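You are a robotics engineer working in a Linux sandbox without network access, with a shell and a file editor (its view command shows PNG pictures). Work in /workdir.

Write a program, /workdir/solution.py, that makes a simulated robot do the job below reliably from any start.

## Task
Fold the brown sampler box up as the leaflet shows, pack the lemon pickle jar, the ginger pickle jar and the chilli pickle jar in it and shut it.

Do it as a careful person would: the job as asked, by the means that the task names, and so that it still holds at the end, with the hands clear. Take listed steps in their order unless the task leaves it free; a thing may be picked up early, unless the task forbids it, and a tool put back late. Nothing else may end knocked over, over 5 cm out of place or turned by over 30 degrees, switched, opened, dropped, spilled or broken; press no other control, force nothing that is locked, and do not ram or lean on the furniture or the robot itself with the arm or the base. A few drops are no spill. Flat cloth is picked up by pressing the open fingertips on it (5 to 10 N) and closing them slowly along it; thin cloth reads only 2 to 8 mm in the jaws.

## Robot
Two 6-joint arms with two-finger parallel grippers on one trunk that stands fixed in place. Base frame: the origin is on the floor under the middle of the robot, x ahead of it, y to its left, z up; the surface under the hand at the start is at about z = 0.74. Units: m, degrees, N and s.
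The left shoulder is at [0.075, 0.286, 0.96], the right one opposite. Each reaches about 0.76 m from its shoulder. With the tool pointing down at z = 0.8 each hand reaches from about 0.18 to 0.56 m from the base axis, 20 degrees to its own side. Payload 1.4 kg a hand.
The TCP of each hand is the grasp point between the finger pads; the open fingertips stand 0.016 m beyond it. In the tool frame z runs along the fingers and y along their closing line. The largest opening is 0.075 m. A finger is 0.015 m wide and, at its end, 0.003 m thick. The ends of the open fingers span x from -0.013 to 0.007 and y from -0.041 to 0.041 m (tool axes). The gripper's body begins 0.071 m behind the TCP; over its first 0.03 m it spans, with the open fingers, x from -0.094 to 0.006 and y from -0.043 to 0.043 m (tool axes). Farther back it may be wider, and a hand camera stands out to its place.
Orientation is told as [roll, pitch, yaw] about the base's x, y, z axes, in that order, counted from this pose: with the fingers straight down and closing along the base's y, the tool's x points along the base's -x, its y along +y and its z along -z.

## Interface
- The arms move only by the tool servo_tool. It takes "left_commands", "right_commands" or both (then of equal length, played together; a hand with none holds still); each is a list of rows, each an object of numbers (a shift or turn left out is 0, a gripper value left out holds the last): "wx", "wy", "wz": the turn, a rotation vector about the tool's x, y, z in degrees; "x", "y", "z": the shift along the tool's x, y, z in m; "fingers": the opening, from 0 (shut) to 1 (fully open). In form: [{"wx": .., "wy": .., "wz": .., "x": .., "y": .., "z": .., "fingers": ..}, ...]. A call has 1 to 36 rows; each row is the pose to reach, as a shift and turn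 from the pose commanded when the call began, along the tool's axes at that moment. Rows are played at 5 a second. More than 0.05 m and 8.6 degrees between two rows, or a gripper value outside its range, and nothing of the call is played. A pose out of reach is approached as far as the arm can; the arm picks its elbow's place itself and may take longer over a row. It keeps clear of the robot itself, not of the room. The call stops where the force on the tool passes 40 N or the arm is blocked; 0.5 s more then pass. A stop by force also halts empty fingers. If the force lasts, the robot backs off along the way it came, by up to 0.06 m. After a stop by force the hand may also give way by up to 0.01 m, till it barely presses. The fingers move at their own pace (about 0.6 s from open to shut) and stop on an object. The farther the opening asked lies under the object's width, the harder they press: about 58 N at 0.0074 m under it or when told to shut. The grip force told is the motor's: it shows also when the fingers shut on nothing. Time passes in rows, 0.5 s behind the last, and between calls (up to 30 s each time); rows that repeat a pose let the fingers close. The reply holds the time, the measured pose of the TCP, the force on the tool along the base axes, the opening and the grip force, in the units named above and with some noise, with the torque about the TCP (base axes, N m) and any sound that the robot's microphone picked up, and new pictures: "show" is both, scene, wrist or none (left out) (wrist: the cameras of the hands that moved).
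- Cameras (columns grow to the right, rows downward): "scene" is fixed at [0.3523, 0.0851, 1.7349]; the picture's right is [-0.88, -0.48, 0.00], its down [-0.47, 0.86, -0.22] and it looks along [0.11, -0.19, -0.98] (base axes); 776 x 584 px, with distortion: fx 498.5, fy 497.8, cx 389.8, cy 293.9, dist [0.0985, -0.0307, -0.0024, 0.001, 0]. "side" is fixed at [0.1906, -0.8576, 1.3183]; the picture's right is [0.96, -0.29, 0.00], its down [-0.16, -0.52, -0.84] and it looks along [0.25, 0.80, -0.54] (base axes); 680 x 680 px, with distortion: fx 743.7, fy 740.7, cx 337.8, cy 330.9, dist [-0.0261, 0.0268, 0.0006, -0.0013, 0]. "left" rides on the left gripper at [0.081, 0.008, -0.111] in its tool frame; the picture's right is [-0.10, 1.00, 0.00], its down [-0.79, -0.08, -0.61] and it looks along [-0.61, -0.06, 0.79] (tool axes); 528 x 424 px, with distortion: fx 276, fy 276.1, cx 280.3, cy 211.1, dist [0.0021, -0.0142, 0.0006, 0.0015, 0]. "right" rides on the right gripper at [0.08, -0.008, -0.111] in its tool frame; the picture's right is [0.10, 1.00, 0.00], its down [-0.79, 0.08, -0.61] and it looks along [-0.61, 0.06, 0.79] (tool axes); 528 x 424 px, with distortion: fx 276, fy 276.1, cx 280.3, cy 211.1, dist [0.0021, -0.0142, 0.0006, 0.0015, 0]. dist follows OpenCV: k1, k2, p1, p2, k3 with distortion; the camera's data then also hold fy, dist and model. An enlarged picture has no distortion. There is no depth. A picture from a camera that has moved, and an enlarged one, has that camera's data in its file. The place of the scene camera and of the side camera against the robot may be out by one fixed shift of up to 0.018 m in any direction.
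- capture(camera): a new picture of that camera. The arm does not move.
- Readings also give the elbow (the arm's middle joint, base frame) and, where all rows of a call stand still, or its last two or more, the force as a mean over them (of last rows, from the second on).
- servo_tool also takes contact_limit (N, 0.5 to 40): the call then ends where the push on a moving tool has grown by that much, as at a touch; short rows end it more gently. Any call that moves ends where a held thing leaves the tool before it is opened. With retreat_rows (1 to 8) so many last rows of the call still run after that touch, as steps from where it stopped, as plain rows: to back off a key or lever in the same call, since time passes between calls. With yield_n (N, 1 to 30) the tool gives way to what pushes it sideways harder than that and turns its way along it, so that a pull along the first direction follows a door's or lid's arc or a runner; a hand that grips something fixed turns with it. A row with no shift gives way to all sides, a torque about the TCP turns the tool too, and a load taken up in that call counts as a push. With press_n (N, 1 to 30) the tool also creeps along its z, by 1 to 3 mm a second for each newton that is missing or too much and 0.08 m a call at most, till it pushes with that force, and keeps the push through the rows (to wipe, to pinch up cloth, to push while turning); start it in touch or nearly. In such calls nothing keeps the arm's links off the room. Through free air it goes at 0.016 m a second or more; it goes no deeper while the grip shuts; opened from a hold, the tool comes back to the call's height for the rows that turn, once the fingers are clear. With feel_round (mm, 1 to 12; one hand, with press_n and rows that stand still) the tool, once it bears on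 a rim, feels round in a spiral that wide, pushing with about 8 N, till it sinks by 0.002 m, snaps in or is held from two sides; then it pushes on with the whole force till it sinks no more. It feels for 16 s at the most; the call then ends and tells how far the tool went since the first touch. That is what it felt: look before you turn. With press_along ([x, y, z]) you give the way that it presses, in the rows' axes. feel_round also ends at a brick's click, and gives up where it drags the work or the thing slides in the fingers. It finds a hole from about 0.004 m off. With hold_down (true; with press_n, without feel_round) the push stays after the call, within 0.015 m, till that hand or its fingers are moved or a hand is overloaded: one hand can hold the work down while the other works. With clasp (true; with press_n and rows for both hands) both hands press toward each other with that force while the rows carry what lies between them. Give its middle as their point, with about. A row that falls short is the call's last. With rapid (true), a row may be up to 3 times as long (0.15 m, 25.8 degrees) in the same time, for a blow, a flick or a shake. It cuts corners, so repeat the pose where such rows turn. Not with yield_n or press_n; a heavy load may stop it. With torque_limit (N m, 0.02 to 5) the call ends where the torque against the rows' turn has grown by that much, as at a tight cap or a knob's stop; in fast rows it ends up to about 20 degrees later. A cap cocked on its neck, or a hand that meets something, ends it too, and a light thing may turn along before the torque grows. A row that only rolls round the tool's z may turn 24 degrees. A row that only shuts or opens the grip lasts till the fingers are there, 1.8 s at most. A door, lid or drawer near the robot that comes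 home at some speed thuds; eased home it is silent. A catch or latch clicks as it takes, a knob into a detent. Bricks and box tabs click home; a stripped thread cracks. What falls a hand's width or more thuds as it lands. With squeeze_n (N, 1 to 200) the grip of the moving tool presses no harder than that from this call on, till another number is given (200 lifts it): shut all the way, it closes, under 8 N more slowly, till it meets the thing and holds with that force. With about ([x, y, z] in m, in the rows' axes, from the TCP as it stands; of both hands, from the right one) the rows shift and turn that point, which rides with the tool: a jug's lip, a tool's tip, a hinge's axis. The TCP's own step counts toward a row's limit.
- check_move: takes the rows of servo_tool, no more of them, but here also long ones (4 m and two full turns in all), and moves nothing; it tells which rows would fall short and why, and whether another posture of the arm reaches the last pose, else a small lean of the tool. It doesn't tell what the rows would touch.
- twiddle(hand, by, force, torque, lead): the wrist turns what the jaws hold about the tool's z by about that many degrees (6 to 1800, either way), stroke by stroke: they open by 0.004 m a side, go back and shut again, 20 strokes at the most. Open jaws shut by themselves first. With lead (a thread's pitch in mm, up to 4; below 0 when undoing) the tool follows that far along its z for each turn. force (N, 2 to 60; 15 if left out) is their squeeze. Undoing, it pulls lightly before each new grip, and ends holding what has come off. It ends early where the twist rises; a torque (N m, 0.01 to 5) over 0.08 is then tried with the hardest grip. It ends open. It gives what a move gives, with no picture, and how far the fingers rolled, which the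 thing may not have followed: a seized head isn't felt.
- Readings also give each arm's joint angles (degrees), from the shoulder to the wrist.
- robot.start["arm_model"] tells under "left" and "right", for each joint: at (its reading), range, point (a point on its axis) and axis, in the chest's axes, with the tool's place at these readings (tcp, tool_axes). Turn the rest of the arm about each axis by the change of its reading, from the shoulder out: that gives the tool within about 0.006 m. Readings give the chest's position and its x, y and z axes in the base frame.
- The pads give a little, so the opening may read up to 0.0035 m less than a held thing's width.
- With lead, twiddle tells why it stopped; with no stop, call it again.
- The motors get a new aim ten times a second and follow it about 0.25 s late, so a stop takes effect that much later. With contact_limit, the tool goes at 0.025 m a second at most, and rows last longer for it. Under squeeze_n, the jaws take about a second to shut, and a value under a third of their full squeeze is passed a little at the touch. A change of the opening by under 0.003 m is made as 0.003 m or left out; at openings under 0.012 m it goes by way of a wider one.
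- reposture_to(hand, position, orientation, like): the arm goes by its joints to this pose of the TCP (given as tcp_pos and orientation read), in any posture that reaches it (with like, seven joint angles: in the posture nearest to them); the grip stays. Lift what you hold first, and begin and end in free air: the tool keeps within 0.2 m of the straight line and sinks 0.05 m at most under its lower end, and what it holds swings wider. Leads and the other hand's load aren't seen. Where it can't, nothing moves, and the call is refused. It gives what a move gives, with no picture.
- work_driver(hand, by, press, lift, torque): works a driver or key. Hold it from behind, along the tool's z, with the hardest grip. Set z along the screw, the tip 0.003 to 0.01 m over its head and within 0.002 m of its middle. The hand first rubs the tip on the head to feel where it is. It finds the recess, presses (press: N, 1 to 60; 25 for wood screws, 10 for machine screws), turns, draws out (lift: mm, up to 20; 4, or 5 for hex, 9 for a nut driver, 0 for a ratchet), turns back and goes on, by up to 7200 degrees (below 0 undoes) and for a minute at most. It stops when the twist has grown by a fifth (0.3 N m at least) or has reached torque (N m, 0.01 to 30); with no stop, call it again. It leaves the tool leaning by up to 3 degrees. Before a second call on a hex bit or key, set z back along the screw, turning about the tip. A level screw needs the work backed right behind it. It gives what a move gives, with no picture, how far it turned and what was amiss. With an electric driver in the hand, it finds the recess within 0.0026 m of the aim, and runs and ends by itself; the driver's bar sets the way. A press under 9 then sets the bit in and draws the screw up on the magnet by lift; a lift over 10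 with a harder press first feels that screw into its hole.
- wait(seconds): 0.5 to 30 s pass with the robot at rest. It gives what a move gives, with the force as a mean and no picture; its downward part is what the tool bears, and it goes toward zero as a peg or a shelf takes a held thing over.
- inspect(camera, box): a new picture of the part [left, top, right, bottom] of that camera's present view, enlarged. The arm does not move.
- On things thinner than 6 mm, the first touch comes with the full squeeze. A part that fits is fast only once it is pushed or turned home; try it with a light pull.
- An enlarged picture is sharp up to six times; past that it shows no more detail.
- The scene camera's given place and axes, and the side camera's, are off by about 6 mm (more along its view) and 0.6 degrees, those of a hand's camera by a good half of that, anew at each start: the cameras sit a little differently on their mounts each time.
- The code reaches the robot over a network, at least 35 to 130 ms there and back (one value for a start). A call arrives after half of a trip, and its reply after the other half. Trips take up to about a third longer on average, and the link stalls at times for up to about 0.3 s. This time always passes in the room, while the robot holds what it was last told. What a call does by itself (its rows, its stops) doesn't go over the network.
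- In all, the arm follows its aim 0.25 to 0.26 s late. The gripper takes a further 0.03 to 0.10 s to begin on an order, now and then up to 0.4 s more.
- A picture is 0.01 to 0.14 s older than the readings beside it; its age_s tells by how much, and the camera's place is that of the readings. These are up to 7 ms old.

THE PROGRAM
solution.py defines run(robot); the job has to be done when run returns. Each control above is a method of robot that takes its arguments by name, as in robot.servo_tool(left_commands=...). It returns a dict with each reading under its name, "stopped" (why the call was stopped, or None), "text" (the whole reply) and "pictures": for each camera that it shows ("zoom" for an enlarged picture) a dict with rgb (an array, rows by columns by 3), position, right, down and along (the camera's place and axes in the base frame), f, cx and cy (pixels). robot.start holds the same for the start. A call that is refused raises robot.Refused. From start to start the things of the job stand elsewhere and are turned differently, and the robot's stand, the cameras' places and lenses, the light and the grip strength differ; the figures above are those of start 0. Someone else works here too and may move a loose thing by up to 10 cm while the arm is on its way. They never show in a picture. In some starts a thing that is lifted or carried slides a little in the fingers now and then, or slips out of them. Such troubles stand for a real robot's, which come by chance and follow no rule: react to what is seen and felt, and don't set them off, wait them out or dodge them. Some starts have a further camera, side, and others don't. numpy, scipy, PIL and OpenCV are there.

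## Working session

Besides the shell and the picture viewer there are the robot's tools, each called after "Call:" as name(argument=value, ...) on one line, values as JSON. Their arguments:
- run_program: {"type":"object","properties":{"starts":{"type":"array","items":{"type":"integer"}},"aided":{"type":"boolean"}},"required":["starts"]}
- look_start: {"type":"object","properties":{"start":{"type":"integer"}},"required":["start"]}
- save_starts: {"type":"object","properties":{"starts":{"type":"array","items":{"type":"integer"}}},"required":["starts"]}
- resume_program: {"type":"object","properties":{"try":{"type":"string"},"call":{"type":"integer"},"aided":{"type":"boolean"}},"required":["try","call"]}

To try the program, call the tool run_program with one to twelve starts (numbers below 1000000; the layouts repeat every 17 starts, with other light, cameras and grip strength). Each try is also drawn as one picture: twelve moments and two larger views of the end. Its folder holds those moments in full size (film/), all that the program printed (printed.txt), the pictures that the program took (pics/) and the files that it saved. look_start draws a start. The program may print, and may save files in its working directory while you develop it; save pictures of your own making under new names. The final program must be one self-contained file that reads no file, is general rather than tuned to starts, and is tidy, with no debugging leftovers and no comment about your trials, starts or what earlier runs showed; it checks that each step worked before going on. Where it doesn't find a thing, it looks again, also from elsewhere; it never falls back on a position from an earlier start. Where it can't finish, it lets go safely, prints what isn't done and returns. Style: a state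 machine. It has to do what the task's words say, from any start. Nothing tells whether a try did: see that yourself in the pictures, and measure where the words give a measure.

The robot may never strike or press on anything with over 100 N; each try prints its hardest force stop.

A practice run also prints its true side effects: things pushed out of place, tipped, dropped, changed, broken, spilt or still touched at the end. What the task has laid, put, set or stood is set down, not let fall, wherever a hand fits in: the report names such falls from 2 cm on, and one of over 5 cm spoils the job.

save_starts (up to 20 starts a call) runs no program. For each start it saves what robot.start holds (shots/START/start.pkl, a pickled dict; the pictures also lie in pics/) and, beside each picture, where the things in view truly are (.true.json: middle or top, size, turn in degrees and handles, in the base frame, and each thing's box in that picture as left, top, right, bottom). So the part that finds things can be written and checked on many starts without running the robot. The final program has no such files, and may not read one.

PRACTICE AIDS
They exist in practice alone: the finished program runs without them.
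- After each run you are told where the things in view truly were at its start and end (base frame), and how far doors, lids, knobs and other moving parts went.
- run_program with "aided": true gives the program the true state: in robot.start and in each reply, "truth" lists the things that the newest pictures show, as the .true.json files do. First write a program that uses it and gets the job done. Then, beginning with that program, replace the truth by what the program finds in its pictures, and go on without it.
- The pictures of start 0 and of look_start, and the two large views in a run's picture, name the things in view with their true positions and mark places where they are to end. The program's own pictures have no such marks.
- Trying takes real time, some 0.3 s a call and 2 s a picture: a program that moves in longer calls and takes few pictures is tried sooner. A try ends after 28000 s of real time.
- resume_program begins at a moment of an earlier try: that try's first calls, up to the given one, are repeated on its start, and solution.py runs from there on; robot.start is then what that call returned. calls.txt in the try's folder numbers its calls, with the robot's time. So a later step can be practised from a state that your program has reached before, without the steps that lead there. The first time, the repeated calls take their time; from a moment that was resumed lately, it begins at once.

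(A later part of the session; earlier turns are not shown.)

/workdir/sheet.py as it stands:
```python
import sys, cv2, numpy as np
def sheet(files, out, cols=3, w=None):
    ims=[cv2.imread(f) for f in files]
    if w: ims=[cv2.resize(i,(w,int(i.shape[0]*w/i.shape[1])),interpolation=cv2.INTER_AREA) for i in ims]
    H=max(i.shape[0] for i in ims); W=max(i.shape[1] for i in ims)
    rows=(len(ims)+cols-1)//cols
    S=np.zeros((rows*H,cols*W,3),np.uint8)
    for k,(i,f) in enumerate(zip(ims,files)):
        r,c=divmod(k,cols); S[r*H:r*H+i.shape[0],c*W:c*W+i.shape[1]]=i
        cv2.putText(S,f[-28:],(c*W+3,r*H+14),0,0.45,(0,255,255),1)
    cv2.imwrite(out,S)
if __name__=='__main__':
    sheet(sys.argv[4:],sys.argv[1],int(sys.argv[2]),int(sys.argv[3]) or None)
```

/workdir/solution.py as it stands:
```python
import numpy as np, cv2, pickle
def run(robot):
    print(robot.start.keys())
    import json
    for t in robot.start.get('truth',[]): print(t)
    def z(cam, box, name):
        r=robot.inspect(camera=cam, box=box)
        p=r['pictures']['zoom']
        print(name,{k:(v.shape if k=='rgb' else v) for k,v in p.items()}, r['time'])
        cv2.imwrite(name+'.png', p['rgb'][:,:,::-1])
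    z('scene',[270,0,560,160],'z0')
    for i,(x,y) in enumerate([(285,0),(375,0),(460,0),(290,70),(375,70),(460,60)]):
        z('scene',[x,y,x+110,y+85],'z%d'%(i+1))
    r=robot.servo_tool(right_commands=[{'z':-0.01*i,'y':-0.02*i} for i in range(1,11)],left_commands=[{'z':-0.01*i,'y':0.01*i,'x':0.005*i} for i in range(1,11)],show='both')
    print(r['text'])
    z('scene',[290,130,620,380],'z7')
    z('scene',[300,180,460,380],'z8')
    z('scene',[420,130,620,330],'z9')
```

Call:
run_program(starts=[10], aided=true)

```text
start 10: the program crashed; ended at 0 s after 1 calls; force stops 0; side effects: none; picture: runs/002_start10/film.png
truly, at the start (base frame, m): brown sampler box middle [0.443, 0.019, 0.741], turned 140.0 degrees; lemon pickle jar middle [0.639, 0.212, 0.76], turned -66.0 degrees; brown sampler box inside top [0.442, 0.018, 0.743], turned 140.0 degrees; ginger pickle jar middle [0.679, 0.127, 0.76], turned 172.0 degrees; chilli pickle jar middle [0.747, -0.003, 0.76], turned -141.0 degrees; brown sampler box right lid wing middle [0.229, -0.089, 0.741], turned to 0.0 degrees (shut 90.0, open 0.0); brown sampler box right back ear middle [0.291, 0.001, 0.741], turned to 0.0 degrees (shut 90.0, open 0.0); brown sampler box right front ear middle [0.434, 0.173, 0.741], turned to -0.0 degrees (shut 90.0, open 0.0); brown sampler box right side middle [0.362, 0.087, 0.741], turned to 0.0 degrees (shut 90.0, open 0.0); brown sampler box lid middle [0.305, -0.148, 0.741], turned to 0.0 degrees (shut 90.0, open 0.0); brown sampler box back wall middle [0.372, -0.067, 0.741], turned to -0.0 degrees (shut 90.0, open 0.0); brown sampler box front wall middle [0.514, 0.105, 0.741], turned to -0.0 degrees (shut 90.0, open 0.0); brown sampler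 box lid flap middle [0.24, -0.226, 0.741], turned to 0.0 degrees (shut 90.0, open 0.0); brown sampler box wall top middle [0.532, 0.126, 0.741], turned to -0.0 degrees (shut 90.0, open 0.0); brown sampler box left lid wing middle [0.377, -0.212, 0.741], turned to 0.0 degrees (shut 90.0, open 0.0); brown sampler box inner wall middle [0.55, 0.147, 0.741], turned to 0.0 degrees (shut 90.0, open 0.0)
truly, at the end (base frame, m): brown sampler box middle [0.443, 0.019, 0.741], turned 140.0 degrees; lemon pickle jar middle [0.639, 0.212, 0.76], turned -66.0 degrees; brown sampler box inside top [0.442, 0.018, 0.743], turned 140.0 degrees; ginger pickle jar middle [0.679, 0.127, 0.76], turned 172.0 degrees; chilli pickle jar middle [0.747, -0.003, 0.76], turned -141.0 degrees; brown sampler box right lid wing middle [0.229, -0.089, 0.741], turned to 0.0 degrees (shut 90.0, open 0.0); brown sampler box right back ear middle [0.291, 0.001, 0.741], turned to 0.0 degrees (shut 90.0, open 0.0); brown sampler box right front ear middle [0.434, 0.173, 0.741], turned to -0.0 degrees (shut 90.0, open 0.0); brown sampler box right side middle [0.362, 0.087, 0.741], turned to 0.0 degrees (shut 90.0, open 0.0); brown sampler box lid middle [0.305, -0.148, 0.741], turned to 0.0 degrees (shut 90.0, open 0.0); brown sampler box back wall middle [0.372, -0.067, 0.741], turned to -0.0 degrees (shut 90.0, open 0.0); brown sampler box front wall middle [0.514, 0.105, 0.741], turned to -0.0 degrees (shut 90.0, open 0.0); brown sampler box lid flap middle [0.24, -0.226, 0.741], turned to 0.0 degrees (shut 90.0, open 0.0); brown sampler box wall top middle [0.532, 0.126, 0.741], turned to -0.0 degrees (shut 90.0, open 0.0); brown sampler box left lid wing middle [0.377, -0.212, 0.741], turned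 to 0.0 degrees (shut 90.0, open 0.0); brown sampler box inner wall middle [0.55, 0.147, 0.741], turned to 0.0 degrees (shut 90.0, open 0.0)
truly, parts that move: brown sampler box right lid wing turns from 90 (shut) to 0 (open) degrees: 0 at the start, 0 to 0 on the way, 0 at the end; brown sampler box right back ear turns from 90 (shut) to 0 (open) degrees: 0 at the start, 0 to 0 on the way, 0 at the end; brown sampler box right front ear turns from 90 (shut) to 0 (open) degrees: -0 at the start, -0 to -0 on the way, -0 at the end; brown sampler box right side turns from 90 (shut) to 0 (open) degrees: 0 at the start, 0 to 0 on the way, 0 at the end; brown sampler box lid turns from 90 (shut) to 0 (open) degrees: 0 at the start, 0 to 0 on the way, 0 at the end; brown sampler box back wall turns from 90 (shut) to 0 (open) degrees: -0 at the start, -0 to -0 on the way, -0 at the end; brown sampler box front wall turns from 90 (shut) to 0 (open) degrees: -0 at the start, -0 to -0 on the way, -0 at the end; brown sampler box lid flap turns from 90 (shut) to 0 (open) degrees: 0 at the start, 0 to 0 on the way, 0 at the end
ivot': [0.308, 0.023, 0.741], 'now': 0.0, 'shut_open': [90.0, 0.0]}
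{'name': 'brown sampler box right front ear', 'centre': [0.434, 0.173, 0.741], 'handles': [[0.451, 0.188, 0.741]], 'moves': 'turns', 'axis': [0.77, -0.64, 0.0], 'pivot': [0.414, 0.151, 0.741], 'now': -0.0, 'shut_open': [90.0, 0.0]}
{'name': 'brown sampler box right side', 'centre': [0.362, 0.087, 0.741], 'moves': 'turns', 'axis': [0.64, 0.77, 0.0], 'pivot': [0.381, 0.071, 0.741], 'now': 0.0, 'shut_open': [90.0, 0.0]}
{'name': 'brown sampler box lid', 'centre': [0.305, -0.148, 0.741], 'moves': 'turns', 'axis': [-0.77, 0.64, 0.0], 'pivot': [0.357, -0.085, 0.741], 'now': 0.0, 'shut_open': [90.0, 0.0]}
{'name': 'brown sampler box back wall', 'centre': [0.372, -0.067, 0.741], 'moves': 'turns', 'axis': [-0.77, 0.64, 0.0], 'pivot': [0.388, -0.048, 0.741], 'now': -0.0, 'shut_open': [90.0, 0.0]}
{'name': 'brown sampler box front wall', 'centre': [0.514, 0.105, 0.741], 'moves': 'turns', 'axis': [0.77, -0.64, 0.0], 'pivot': [0.499, 0.086, 0.741], 'now': -0.0, 'shut_open': [90.0, 0.0]}
{'name': 'brown sampler box lid flap', 'centre': [0.24, -0.226, 0.741], 'handles': [[0.232, -0.236, 0.741]], 'moves': 'turns', 'axis': [-0.77, 0.64, 0.0], 'pivot': [0.253, -0.211, 0.741], 'now': 0.0, 'shut_open': [90.0, 0.0]}
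{'name': 'brown sampler box wall top', 'centre': [0.532, 0.126, 0.741], 'moves': 'turns', 'axis': [0.77, -0.64, 0.0], 'pivot': [0.53, 0.123, 0.741], 'now': -0.0, 'shut_open': [90.0, 0.0]}
{'name': 'brown sampler box left lid wing', 'centre': [0.377, -0.212, 0.741], 'handles': [[0.38, -0.23, 0.741]], 'moves': 'turns', 'axis': [-0.64, -0.77, 0.0], 'pivot': [0.364, -0.197, 0.741], 'now': 0.0, 'shut_open': [90.0, 0.0]}
{'name': 'brown sampler box inner wall', 'centre': [0.55, 0.147, 0.741], 'handles': [[0.56, 0.16, 0.741]], 'moves': 'turns', 'axis': [0.77, -0.64, 0.0], 'pivot': [0.534, 0.129, 0.741], 'now': 0.0, 'shut_open': [90.0, 0.0]}
Traceback (most recent call last):
  File "solution.py", line 11, in run
    z('scene',[270,0,560,160],'z0')
    ~^^^^^^^^^^^^^^^^^^^^^^^^^^^^^^
  File "solution.py", line 9, in z
    print(name,{k:(v.shape if k=='rgb' else v) for k,v in p.items()}, r['time'])
                                                                      ~^^^^^^^^
KeyError: 'time'
```

```bash
cd /workdir; sed -i "s/, r\['time'\])/)/" solution.py; ls -R runs | head -30
```

```text
runs:
002_start10

runs/002_start10:
calls.txt
film
film.png
pics
printed.txt
solution.py

runs/002_start10/film:
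00_0s.png
01_0s.png
02_0s.png
03_0s.png
04_0s.png
05_0s.png
06_0s.png
07_0s.png
08_0s.png
09_0s.png
10_0s.png
11_0s.png

runs/002_start10/pics:
000_left.json
000_left.png
000_right.json
000_right.png
```

Call:
run_program(starts=[10])

```text
start 10: the program ran to its end; ended at 3 s after 11 calls; force stops 0; side effects: none; picture: runs/003_start10/film.png
truly, at the start (base frame, m): brown sampler box middle [0.443, 0.019, 0.741], turned 140.0 degrees; lemon pickle jar middle [0.639, 0.212, 0.76], turned -66.0 degrees; brown sampler box inside top [0.442, 0.018, 0.743], turned 140.0 degrees; ginger pickle jar middle [0.679, 0.127, 0.76], turned 172.0 degrees; chilli pickle jar middle [0.747, -0.003, 0.76], turned -141.0 degrees; brown sampler box right lid wing middle [0.229, -0.089, 0.741], turned to 0.0 degrees (shut 90.0, open 0.0); brown sampler box right back ear middle [0.291, 0.001, 0.741], turned to 0.0 degrees (shut 90.0, open 0.0); brown sampler box right front ear middle [0.434, 0.173, 0.741], turned to -0.0 degrees (shut 90.0, open 0.0); brown sampler box right side middle [0.362, 0.087, 0.741], turned to 0.0 degrees (shut 90.0, open 0.0); brown sampler box lid middle [0.305, -0.148, 0.741], turned to 0.0 degrees (shut 90.0, open 0.0); brown sampler box back wall middle [0.372, -0.067, 0.741], turned to -0.0 degrees (shut 90.0, open 0.0); brown sampler box front wall middle [0.514, 0.105, 0.741], turned to -0.0 degrees (shut 90.0, open 0.0); brown sampler box lid flap middle [0.24, -0.226, 0.741], turned to 0.0 degrees (shut 90.0, open 0.0); brown sampler box wall top middle [0.532, 0.126, 0.741], turned to -0.0 degrees (shut 90.0, open 0.0); brown sampler box left lid wing middle [0.377, -0.212, 0.741], turned to 0.0 degrees (shut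 90.0, open 0.0); brown sampler box inner wall middle [0.55, 0.147, 0.741], turned to 0.0 degrees (shut 90.0, open 0.0)
truly, at the end (base frame, m): brown sampler box middle [0.443, 0.019, 0.741], turned 140.0 degrees; lemon pickle jar middle [0.639, 0.212, 0.76], turned -66.0 degrees; brown sampler box inside top [0.442, 0.018, 0.743], turned 140.0 degrees; ginger pickle jar middle [0.679, 0.127, 0.76], turned 172.0 degrees; chilli pickle jar middle [0.747, -0.003, 0.76], turned -141.0 degrees; brown sampler box lid flap middle [0.24, -0.226, 0.741], turned to 0.0 degrees (shut 90.0, open 0.0); brown sampler box lid middle [0.305, -0.148, 0.741], turned to 0.0 degrees (shut 90.0, open 0.0); brown sampler box left lid wing middle [0.377, -0.212, 0.741], turned to 0.0 degrees (shut 90.0, open 0.0); brown sampler box right front ear middle [0.434, 0.173, 0.741], turned to -0.0 degrees (shut 90.0, open 0.0); brown sampler box right lid wing middle [0.229, -0.089, 0.741], turned to 0.0 degrees (shut 90.0, open 0.0); brown sampler box right side middle [0.362, 0.087, 0.741], turned to 0.0 degrees (shut 90.0, open 0.0); brown sampler box back wall middle [0.372, -0.067, 0.741], turned to -0.0 degrees (shut 90.0, open 0.0); brown sampler box left back ear middle [0.454, -0.134, 0.741], turned to 0.0 degrees (shut 90.0, open 0.0); brown sampler box right back ear middle [0.291, 0.001, 0.741], turned to 0.0 degrees (shut 90.0, open 0.0); brown sampler box front wall middle [0.514, 0.105, 0.741], turned to -0.0 degrees (shut 90.0, open 0.0); brown sampler box wall top middle [0.532, 0.126, 0.741], turned to -0.0 degrees (shut 90.0, open 0.0)
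truly, parts that move: brown sampler box right lid wing turns from 90 (shut) to 0 (open) degrees: 0 at the start, 0 to 0 on the way, 0 at the end; brown sampler box right back ear turns from 90 (shut) to 0 (open) degrees: 0 at the start, 0 to 0 on the way, 0 at the end; brown sampler box right front ear turns from 90 (shut) to 0 (open) degrees: -0 at the start, -0 to -0 on the way, -0 at the end; brown sampler box right side turns from 90 (shut) to 0 (open) degrees: 0 at the start, 0 to 0 on the way, 0 at the end; brown sampler box lid turns from 90 (shut) to 0 (open) degrees: 0 at the start, 0 to 0 on the way, 0 at the end; brown sampler box back wall turns from 90 (shut) to 0 (open) degrees: -0 at the start, -0 to -0 on the way, -0 at the end; brown sampler box front wall turns from 90 (shut) to 0 (open) degrees: -0 at the start, -0 to -0 on the way, -0 at the end; brown sampler box lid flap turns from 90 (shut) to 0 (open) degrees: 0 at the start, 0 to 0 on the way, 0 at the end
.1339, -0.9893]), 'f': 4039.4, 'cx': 701.0, 'cy': 1554.3, 'age_s': 0.093, 'rgb': (584, 776, 3)}
z5 {'position': array([0.4339, 0.2035, 1.7672]), 'right': array([-0.9165, -0.4   ,  0.    ]), 'down': array([-0.3957,  0.9067, -0.1461]), 'along': array([ 0.0584, -0.1339, -0.9893]), 'f': 4035.5, 'cx': 108.0, 'cy': 1552.9, 'age_s': 0.079, 'rgb': (584, 776, 3)}
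z6 {'position': array([0.4339, 0.2035, 1.7672]), 'right': array([-0.9165, -0.4   ,  0.    ]), 'down': array([-0.3957,  0.9067, -0.1461]), 'along': array([ 0.0584, -0.1339, -0.9893]), 'f': 4012.7, 'cx': -472.9, 'cy': 1608.5, 'age_s': 0.045, 'rgb': (584, 776, 3)}
time: 3.1
left_tcp_pos: [0.3204, 0.2445, 1.031]
left_orientation: [0.5, -0.2, 0.0]
left_ft_force: [1.3, -1.2, 0.3]
left_torque: [-0.02, 0.0, 0.0]
left_width: 0.075
left_grip_force: 0.1
left_joint angles: [10.6, 9.2, 0.0, 83.0, 87.8, 90.5, 10.6]
left_elbow: [0.1211, 0.289, 1.221]
left hand out of reach, approached as far as the arm can: row 9 (row 9: joint 4 at its end (1 is at the shoulder); short by 0.014 m and 0.0 degrees)
right_tcp_pos: [0.2685, -0.2275, 1.0345]
right_orientation: [-0.1, -0.2, 0.0]
right_ft_force: [-0.5, 0.0, -1.5]
right_torque: [-0.01, -0.03, -0.04]
right_width: 0.075
right_grip_force: 0.0
right_joint angles: [16.1, -1.1, 0.0, 93.1, 87.7, 90.1, 16.1]
right_elbow: [0.0738, -0.2959, 1.2239]
right hand out of reach, approached as far as the arm can: row 9 (row 9: joint 4 at its end (1 is at the shoulder); short by 0.012 m and 0.0 degrees)
left joints allow a turn about the tool's z of: [130.0, -110.0]
right joints allow a turn about the tool's z of: [60.0, -90.0]
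chest position: [0.0001, -0.0002, 0.9601]
chest axes: [[1.0, 0.0, 0.0], [0.0, 1.0, 0.0], [0.0, 0.0, 1.0]]
z7 {'position': array([0.4339, 0.2035, 1.7672]), 'right': array([-0.9165, -0.4   ,  0.    ]), 'down': array([-0.3957,  0.9067, -0.1461]), 'along': array([ 0.0584, -0.1339, -0.9893]), 'f': 1346.9, 'cx': 238.7, 'cy': 381.3, 'age_s': 0.078, 'rgb': (584, 776, 3)}
z8 {'position': array([0.4339, 0.2035, 1.7672]), 'right': array([-0.9165, -0.4   ,  0.    ]), 'down': array([-0.3957,  0.9067, -0.1461]), 'along': array([ 0.0584, -0.1339, -0.9893]), 'f': 1675.6, 'cx': 416.4, 'cy': 331.7, 'age_s': 0.111, 'rgb': (584, 776, 3)}
z9 {'position': array([0.4339, 0.2035, 1.7672]), 'right': array([-0.9165, -0.4   ,  0.    ]), 'down': array([-0.3957,  0.9067, -0.1461]), 'along': array([ 0.0584, -0.1339, -0.9893]), 'f': 1683.6, 'cx': 11.2, 'cy': 477.4, 'age_s': 0.087, 'rgb': (584, 776, 3)}
```

```bash
cd /workdir; d=runs/003_start10; ls $d $d/pics; cat $d/calls.txt; python3 sheet.py v/a.png 3 0 $d/z{1,2,3,4,5,6}.png;  python3 sheet.py v/b.png 2 0 $d/z{0,7,8,9}.png
```

```text
runs/003_start10:
calls.txt
film
film.png
pics
printed.txt
solution.py
z0.png
z1.png
z2.png
z3.png
z4.png
z5.png
z6.png
z7.png
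z8.png
z9.png

runs/003_start10/pics:
000_left.json
000_left.png
000_right.json
000_right.png
000_scene.json
000_scene.png
000_side.json
000_side.png
001_zoom.json
001_zoom.png
002_zoom.json
002_zoom.png
003_zoom.json
003_zoom.png
004_zoom.json
004_zoom.png
005_zoom.json
005_zoom.png
006_zoom.json
006_zoom.png
007_zoom.json
007_zoom.png
008_left.json
008_left.png
008_right.json
008_right.png
008_scene.json
008_scene.png
009_zoom.json
009_zoom.png
010_zoom.json
010_zoom.png
011_zoom.json
011_zoom.png
1 0.1 s inspect
2 0.2 s inspect
3 0.3 s inspect
4 0.4 s inspect
5 0.5 s inspect
6 0.6 s inspect
7 0.7 s inspect
8 3.1 s servo_tool
9 3.2 s inspect
10 3.3 s inspect
11 3.4 s inspect
```

View /workdir/v/a.png

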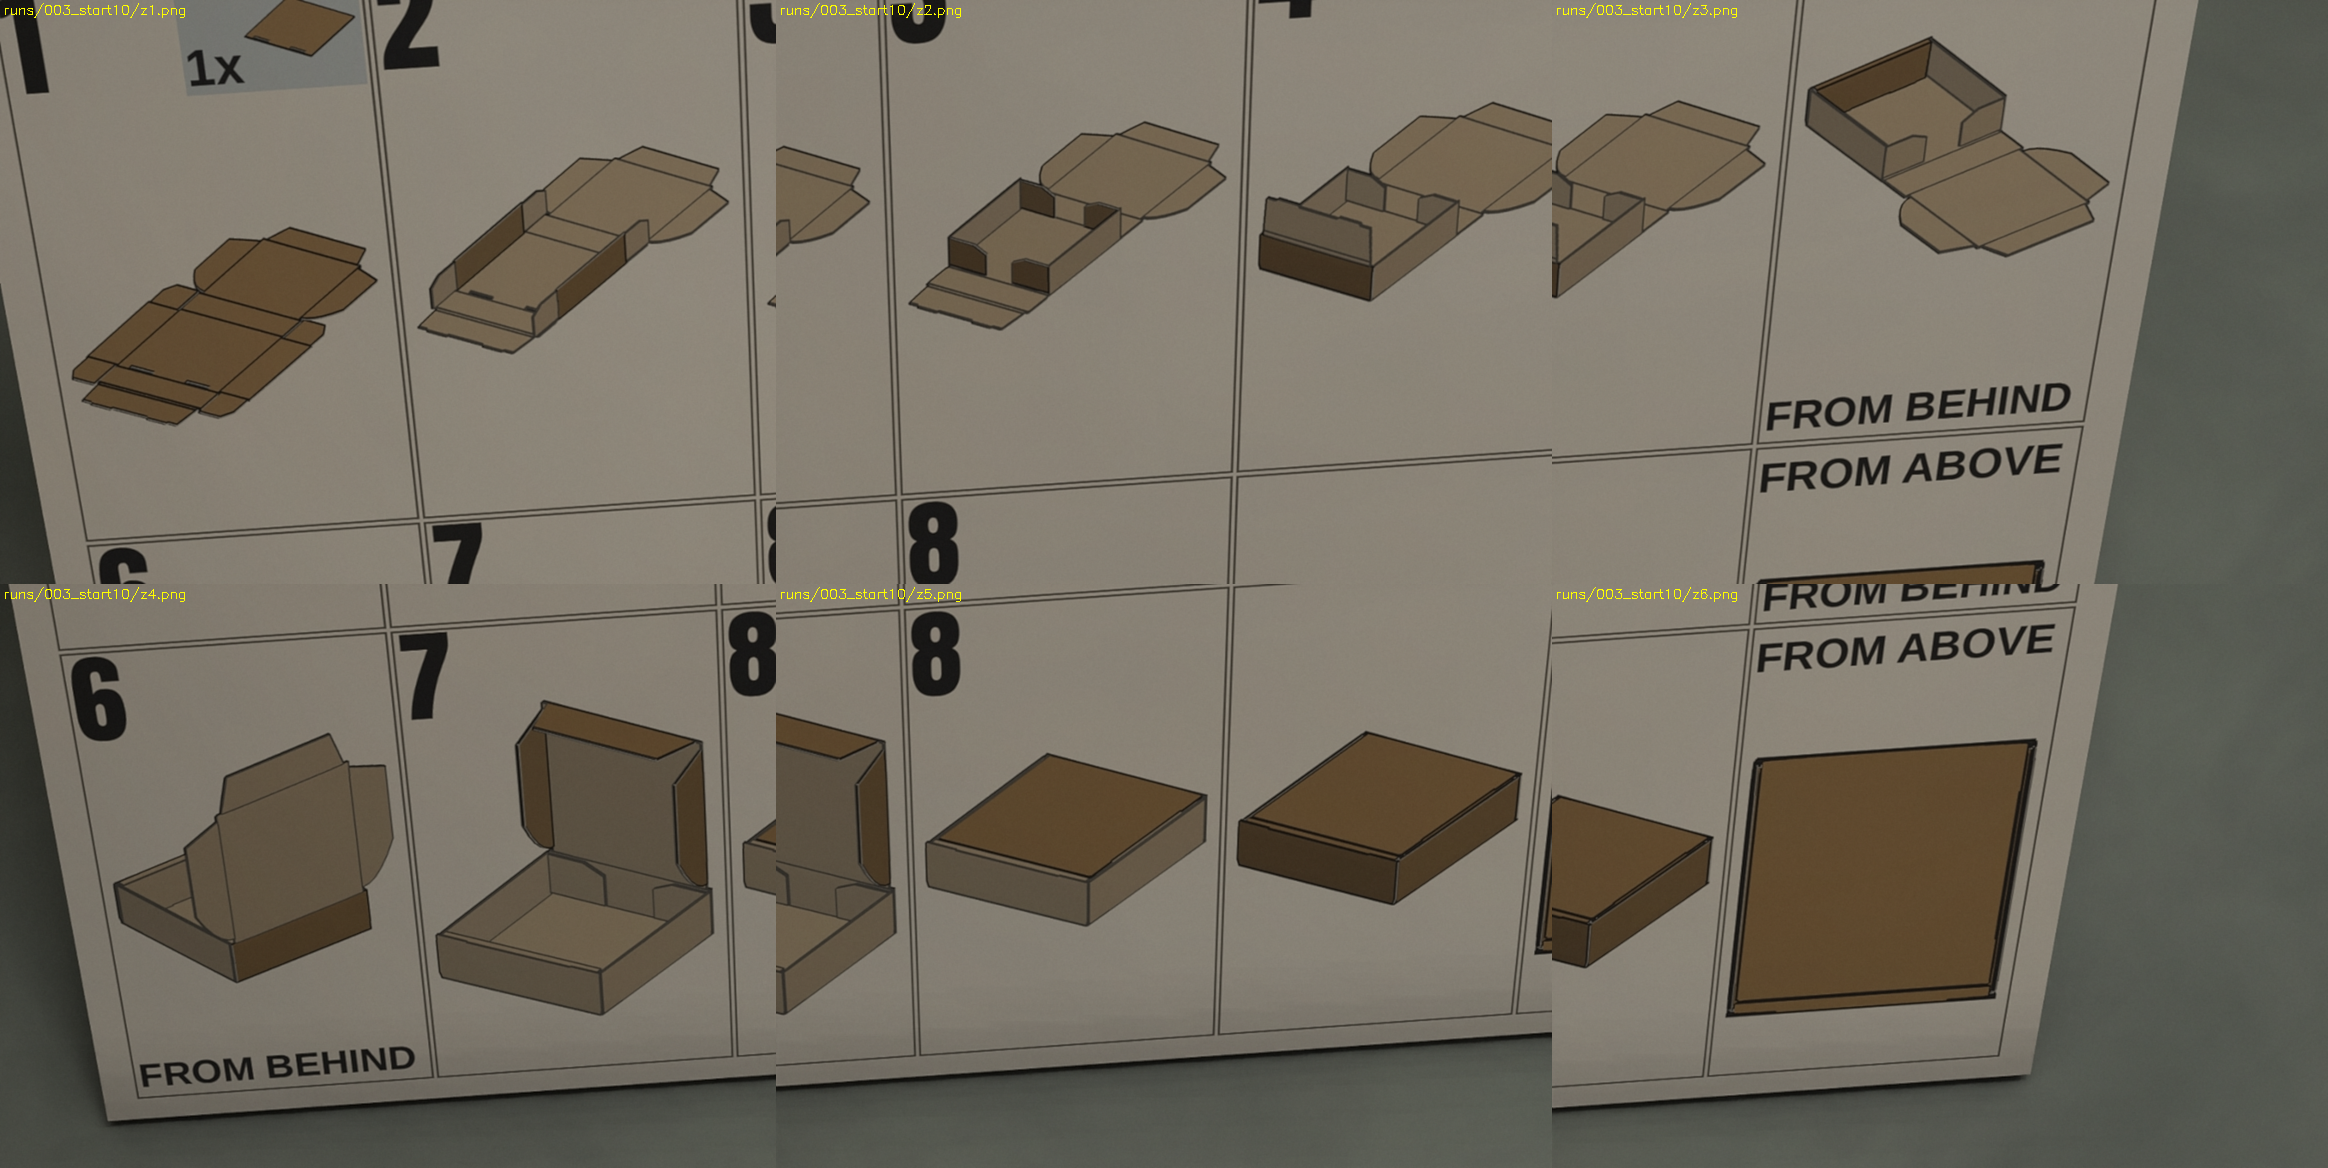

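View /workdir/v/b.png

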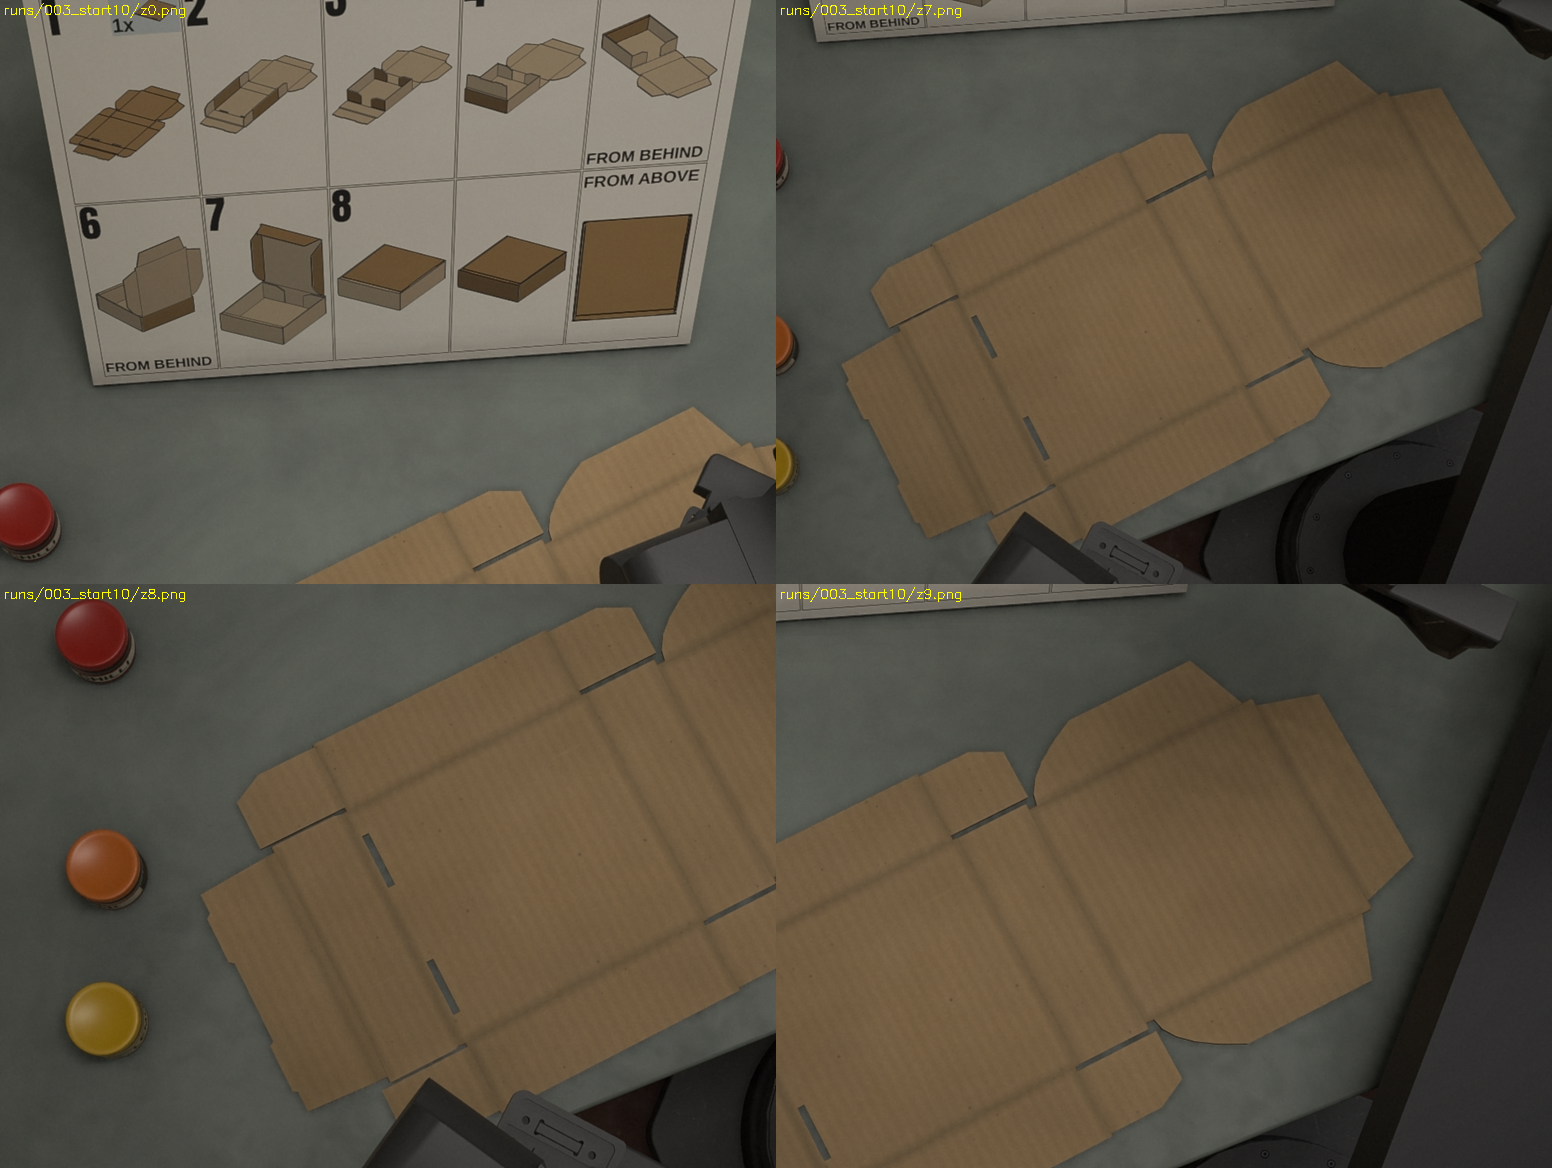

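```bash
cd /workdir; cat > geo.py <<'E'
import json,pickle,numpy as np,collections
acc=collections.defaultdict(list)
for i in range(17):
    T={}
    for c in ['scene','side','left','right']:
        for t in json.load(open(f'shots/{i}/pics/000_{c}.true.json'))['things']: T[t['name']]=t
    b=T['brown sampler box']; c=np.array(b['centre'][:2])
    P={n[18:]:t for n,t in T.items() if 'pivot' in t}
    d=np.array(P['front wall']['centre'][:2])-np.array(P['lid']['centre'][:2]) if 'lid' in P and 'front wall' in P else None
    a=np.radians(b['yaw']-90) if d is None else np.arctan2(d[1],d[0])
    R=np.array([[np.cos(a),np.sin(a)],[-np.sin(a),np.cos(a)]])
    for n,t in P.items():
        for k in ('centre','pivot'): acc[n,k].append(R@(np.array(t[k][:2])-c))
        if 'handles' in t: acc[n,'h'].append(R@(np.array(t['handles'][0][:2])-c))
    s=pickle.load(open(f'shots/{i}/start.pkl','rb'))
    print(i,round(np.degrees(a),1),c,'L',round(np.hypot(*(c-[.06,.3])),3),'R',round(np.hypot(*(c-[.06,-.3])),3),s['left_tcp_pos'],s['right_tcp_pos'],s['left_orientation'], [ (k,p['rgb'].shape[:2],p['f']) for k,p in s['pictures'].items()], s['pictures']['side']['position'])
for k in sorted(acc): print(k,len(acc[k]),np.round(np.mean(acc[k],0)*1000,1))
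E
python3 geo.py
cat > topview.py <<'E'
import json,pickle,numpy as np,cv2
def proj(p,X):
    d=X-p['position']; x=d@p['right']; y=d@p['down']; z=d@p['along']; x=x/z;y=y/z
    if 'dist' in p:
        k1,k2,p1,p2,k3=p['dist']; r=x*x+y*y; f=1+k1*r+k2*r*r+k3*r**3
        x,y=x*f+2*p1*x*y+p2*(r+2*x*x),y*f+p1*(r+2*y*y)+2*p2*x*y
    return np.stack([p['f']*x+p['cx'],p.get('fy',p['f'])*y+p['cy']],-1)
if __name__=='__main__':
    ims=[]
    for i in range(17):
        s=pickle.load(open(f'shots/{i}/start.pkl','rb')); p=s['pictures']['scene']
        y,x=np.meshgrid(np.arange(.55,-.75,-.0032),np.arange(1.0,-.1,-.0032))
        uv=proj(p,np.stack([x,y,x*0+.74],-1)).astype(np.float32)
        im=cv2.remap(p['rgb'][:,:,::-1],uv[...,0],uv[...,1],cv2.INTER_LINEAR).copy()
        for yy in(.3,-.3):
            c=(int((.55-yy)/.0032),int((1-.06)/.0032)); cv2.circle(im,c,3,(0,255,0),-1); cv2.circle(im,c,int(.52/.0032),(0,200,0),1)
        cv2.putText(im,str(i),(5,20),0,.7,(0,255,255),2)
        ims.append(im)
    while len(ims)%5: ims.append(ims[0]*0)
    cv2.imwrite('v/a.png',np.vstack([np.hstack(ims[k:k+5]) for k in range(0,len(ims),5)]))
E
python3 topview.py
```

```text
0 58.2 [ 0.341 -0.12 ] L 0.505 R 0.334 [0.2641, 0.0708, 1.0032] [0.3381, -0.2042, 0.9519] [0.1, -0.1, -0.1] [('scene', (584, 776), 498.5), ('right', (424, 528), 276.0), ('left', (424, 528), 276.0), ('side', (680, 680), 743.7)] [ 0.1906 -0.8576  1.3183]
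1 40.8 [ 0.375 -0.111] L 0.518 R 0.367 [0.3197, 0.0985, 0.9517] [0.3593, -0.1632, 0.9518] [0.0, -0.2, -0.1] [('scene', (584, 776), 698.4), ('right', (424, 528), 276.0), ('left', (424, 528), 276.0), ('side', (680, 680), 668.1)] [ 0.8341 -0.2295  1.6212]
2 68.6 [ 0.342 -0.08 ] L 0.473 R 0.358 [0.3078, 0.1302, 0.9516] [0.3018, -0.1427, 0.9912] [0.2, -0.1, -0.2] [('scene', (584, 776), 617.4), ('right', (424, 528), 276.0), ('left', (424, 528), 276.0), ('side', (680, 680), 901.4)] [-0.7061 -0.6435  2.0162]
3 69.9 [ 0.433 -0.123] L 0.564 R 0.413 [0.3198, 0.0936, 0.9516] [0.304, -0.1378, 1.0016] [0.1, 0.4, -0.1] [('scene', (584, 776), 464.2), ('right', (424, 528), 276.0), ('left', (424, 528), 276.0), ('side', (680, 680), 639.0)] [ 0.4307 -0.6866  1.5942]
4 55.1 [ 0.335 -0.209] L 0.579 R 0.29 [0.2722, 0.0334, 0.9515] [0.3079, -0.2469, 0.9519] [0.0, -0.3, -0.1] [('scene', (584, 776), 608.0), ('right', (424, 528), 276.0), ('left', (424, 528), 276.0), ('side', (680, 680), 901.4)] [-1.2942 -0.6429  2.1778]
5 46.4 [ 0.308 -0.092] L 0.464 R 0.324 [0.3126, 0.1175, 0.9517] [0.3072, -0.1314, 0.9518] [-0.2, 0.0, -0.1] [('scene', (584, 776), 613.7), ('right', (424, 528), 276.0), ('left', (424, 528), 276.0), ('side', (680, 680), 686.1)] [-0.1697 -0.7422  1.2281]
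6 50.4 [ 0.31  -0.193] L 0.553 R 0.272 [0.316, 0.1077, 0.9718] [0.3213, -0.2288, 0.9517] [0.5, 0.2, -0.1] [('scene', (584, 776), 764.4), ('right', (424, 528), 276.0), ('left', (424, 528), 276.0), ('side', (680, 680), 901.4)] [-0.8151 -0.4282  2.0825]
7 15.9 [ 0.395 -0.064] L 0.495 R 0.41 [0.2894, 0.1655, 1.0157] [0.3102, -0.124, 0.9517] [-0.2, 0.2, -0.1] [('scene', (584, 776), 717.9), ('right', (424, 528), 276.0), ('left', (424, 528), 276.0), ('side', (680, 680), 706.4)] [ 0.843  -0.307   1.5531]
8 52.4 [ 0.323 -0.123] L 0.498 R 0.317 [0.3131, 0.1133, 0.9885] [0.334, -0.2109, 0.9518] [-0.4, 0.3, -0.2] [('scene', (584, 776), 764.4), ('right', (424, 528), 276.0), ('left', (424, 528), 276.0), ('side', (680, 680), 701.6)] [ 0.8882 -0.3309  1.5857]
9 70.8 [ 0.344 -0.137] L 0.521 R 0.327 [0.2641, 0.4576, 0.9517] [0.3094, -0.1264, 0.9516] [0.4, 0.1, 0.1] [('scene', (584, 776), 647.7), ('right', (424, 528), 276.0), ('left', (424, 528), 276.0), ('side', (680, 680), 639.9)] [ 0.713  -0.4276  1.6446]
10 50.4 [0.443 0.019] L 0.475 R 0.498 [0.3601, 0.1638, 0.9517] [0.268, -0.0566, 0.9518] [0.4, -0.2, -0.1] [('scene', (584, 776), 573.1), ('right', (424, 528), 276.0), ('left', (424, 528), 276.0), ('side', (680, 680), 757.4)] [ 0.3971 -0.6817  1.4565]
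11 49.9 [ 0.409 -0.085] L 0.52 R 0.41 [0.2506, 0.4728, 0.9502] [0.2633, -0.0754, 1.0032] [0.4, 0.2, 0.1] [('scene', (584, 776), 560.2), ('right', (424, 528), 276.0), ('left', (424, 528), 276.0), ('side', (680, 680), 596.4)] [ 0.3698 -0.5877  1.5259]
12 35.0 [ 0.327 -0.128] L 0.504 R 0.318 [0.3246, 0.0789, 0.9519] [0.3346, -0.209, 0.9517] [-0.3, -0.1, -0.1] [('scene', (584, 776), 348.7), ('right', (424, 528), 276.0), ('left', (424, 528), 276.0), ('side', (680, 680), 588.6)] [ 0.916  -0.2914  1.516 ]
13 65.4 [ 0.503 -0.16 ] L 0.639 R 0.465 [0.3184, 0.1008, 0.9519] [0.309, -0.1265, 0.9923] [-0.4, 0.0, -0.1] [('scene', (584, 776), 764.4), ('right', (424, 528), 276.0), ('left', (424, 528), 276.0), ('side', (680, 680), 901.4)] [-0.2978 -0.62    1.6663]
14 30.1 [ 0.38 -0.14] L 0.544 R 0.358 [0.3632, 0.1556, 0.9518] [0.3574, -0.1684, 0.9516] [-0.3, -0.3, -0.1] [('scene', (584, 776), 738.0), ('right', (424, 528), 276.0), ('left', (424, 528), 276.0), ('side', (680, 680), 567.5)] [-0.3495 -0.0632  1.3746]
15 51.4 [ 0.335 -0.186] L 0.558 R 0.298 [0.2634, 0.0682, 0.998] [0.3454, -0.1917, 0.9519] [-0.4, 0.2, -0.2] [('scene', (584, 776), 764.4), ('right', (424, 528), 276.0), ('left', (424, 528), 276.0), ('side', (680, 680), 901.4)] [-0.8288 -0.7202  1.9027]
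16 51.7 [ 0.338 -0.038] L 0.438 R 0.382 [0.294, 0.1573, 1.0174] [0.32, -0.0949, 0.9515] [-0.2, 0.1, -0.1] [('scene', (584, 776), 764.4), ('right', (424, 528), 276.0), ('left', (424, 528), 276.0), ('side', (680, 680), 734.5)] [ 0.5    -0.6475  1.4585]
('back wall', 'centre') 17 [-1.112e+02 -1.000e-01]
('back wall', 'pivot') 17 [-86.5  -0. ]
('front wall', 'centre') 17 [111.3  -0. ]
('front wall', 'pivot') 17 [86.6 -0.1]
('inner wall', 'centre') 12 [166.9  -0.2]
('inner wall', 'h') 12 [183.   0.]
('inner wall', 'pivot') 12 [ 1.425e+02 -1.000e-01]
('left back ear', 'centre') 16 [-110.5 -106. ]
('left back ear', 'h') 16 [-131.6  -96.2]
('left back ear', 'pivot') 16 [ -83.1 -106.7]
('left front ear', 'centre') 12 [ 112.7 -105.9]
('left front ear', 'h') 12 [135.4 -96.2]
('left front ear', 'pivot') 12 [  83.3 -106.8]
('left lid wing', 'centre') 8 [-220.2  -95.9]
('left lid wing', 'h') 8 [-231.7 -110. ]
('left lid wing', 'pivot') 8 [-217.3  -76.9]
('left side', 'centre') 16 [   0.  -106.1]
('left side', 'pivot') 16 [  0.1 -81.4]
('lid', 'centre') 16 [-217.2   -0. ]
('lid', 'pivot') 16 [-135.4   -0. ]
('lid flap', 'centre') 2 [-3.183e+02 -2.000e-01]
('lid flap', 'h') 2 [-3.314e+02  1.000e-01]
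('lid flap', 'pivot') 2 [-2.984e+02 -1.000e-01]
('right back ear', 'centre') 17 [-110.6  105.9]
('right back ear', 'h') 17 [-131.5  101.6]
('right back ear', 'pivot') 17 [-83.1 106.8]
('right front ear', 'centre') 16 [112.5 105.8]
('right front ear', 'h') 16 [135.3 101.7]
('right front ear', 'pivot') 16 [ 83.3 106.7]
('right lid wing', 'centre') 8 [-220.3   96.2]
('right lid wing', 'h') 8 [-231.7  110. ]
('right lid wing', 'pivot') 8 [-217.2   77.1]
('right side', 'centre') 17 [1.000e-01 1.062e+02]
('right side', 'pivot') 17 [ 0.1 81.5]
('wall top', 'centre') 13 [139.2   0. ]
('wall top', 'pivot') 13 [135.6   0. ]
```

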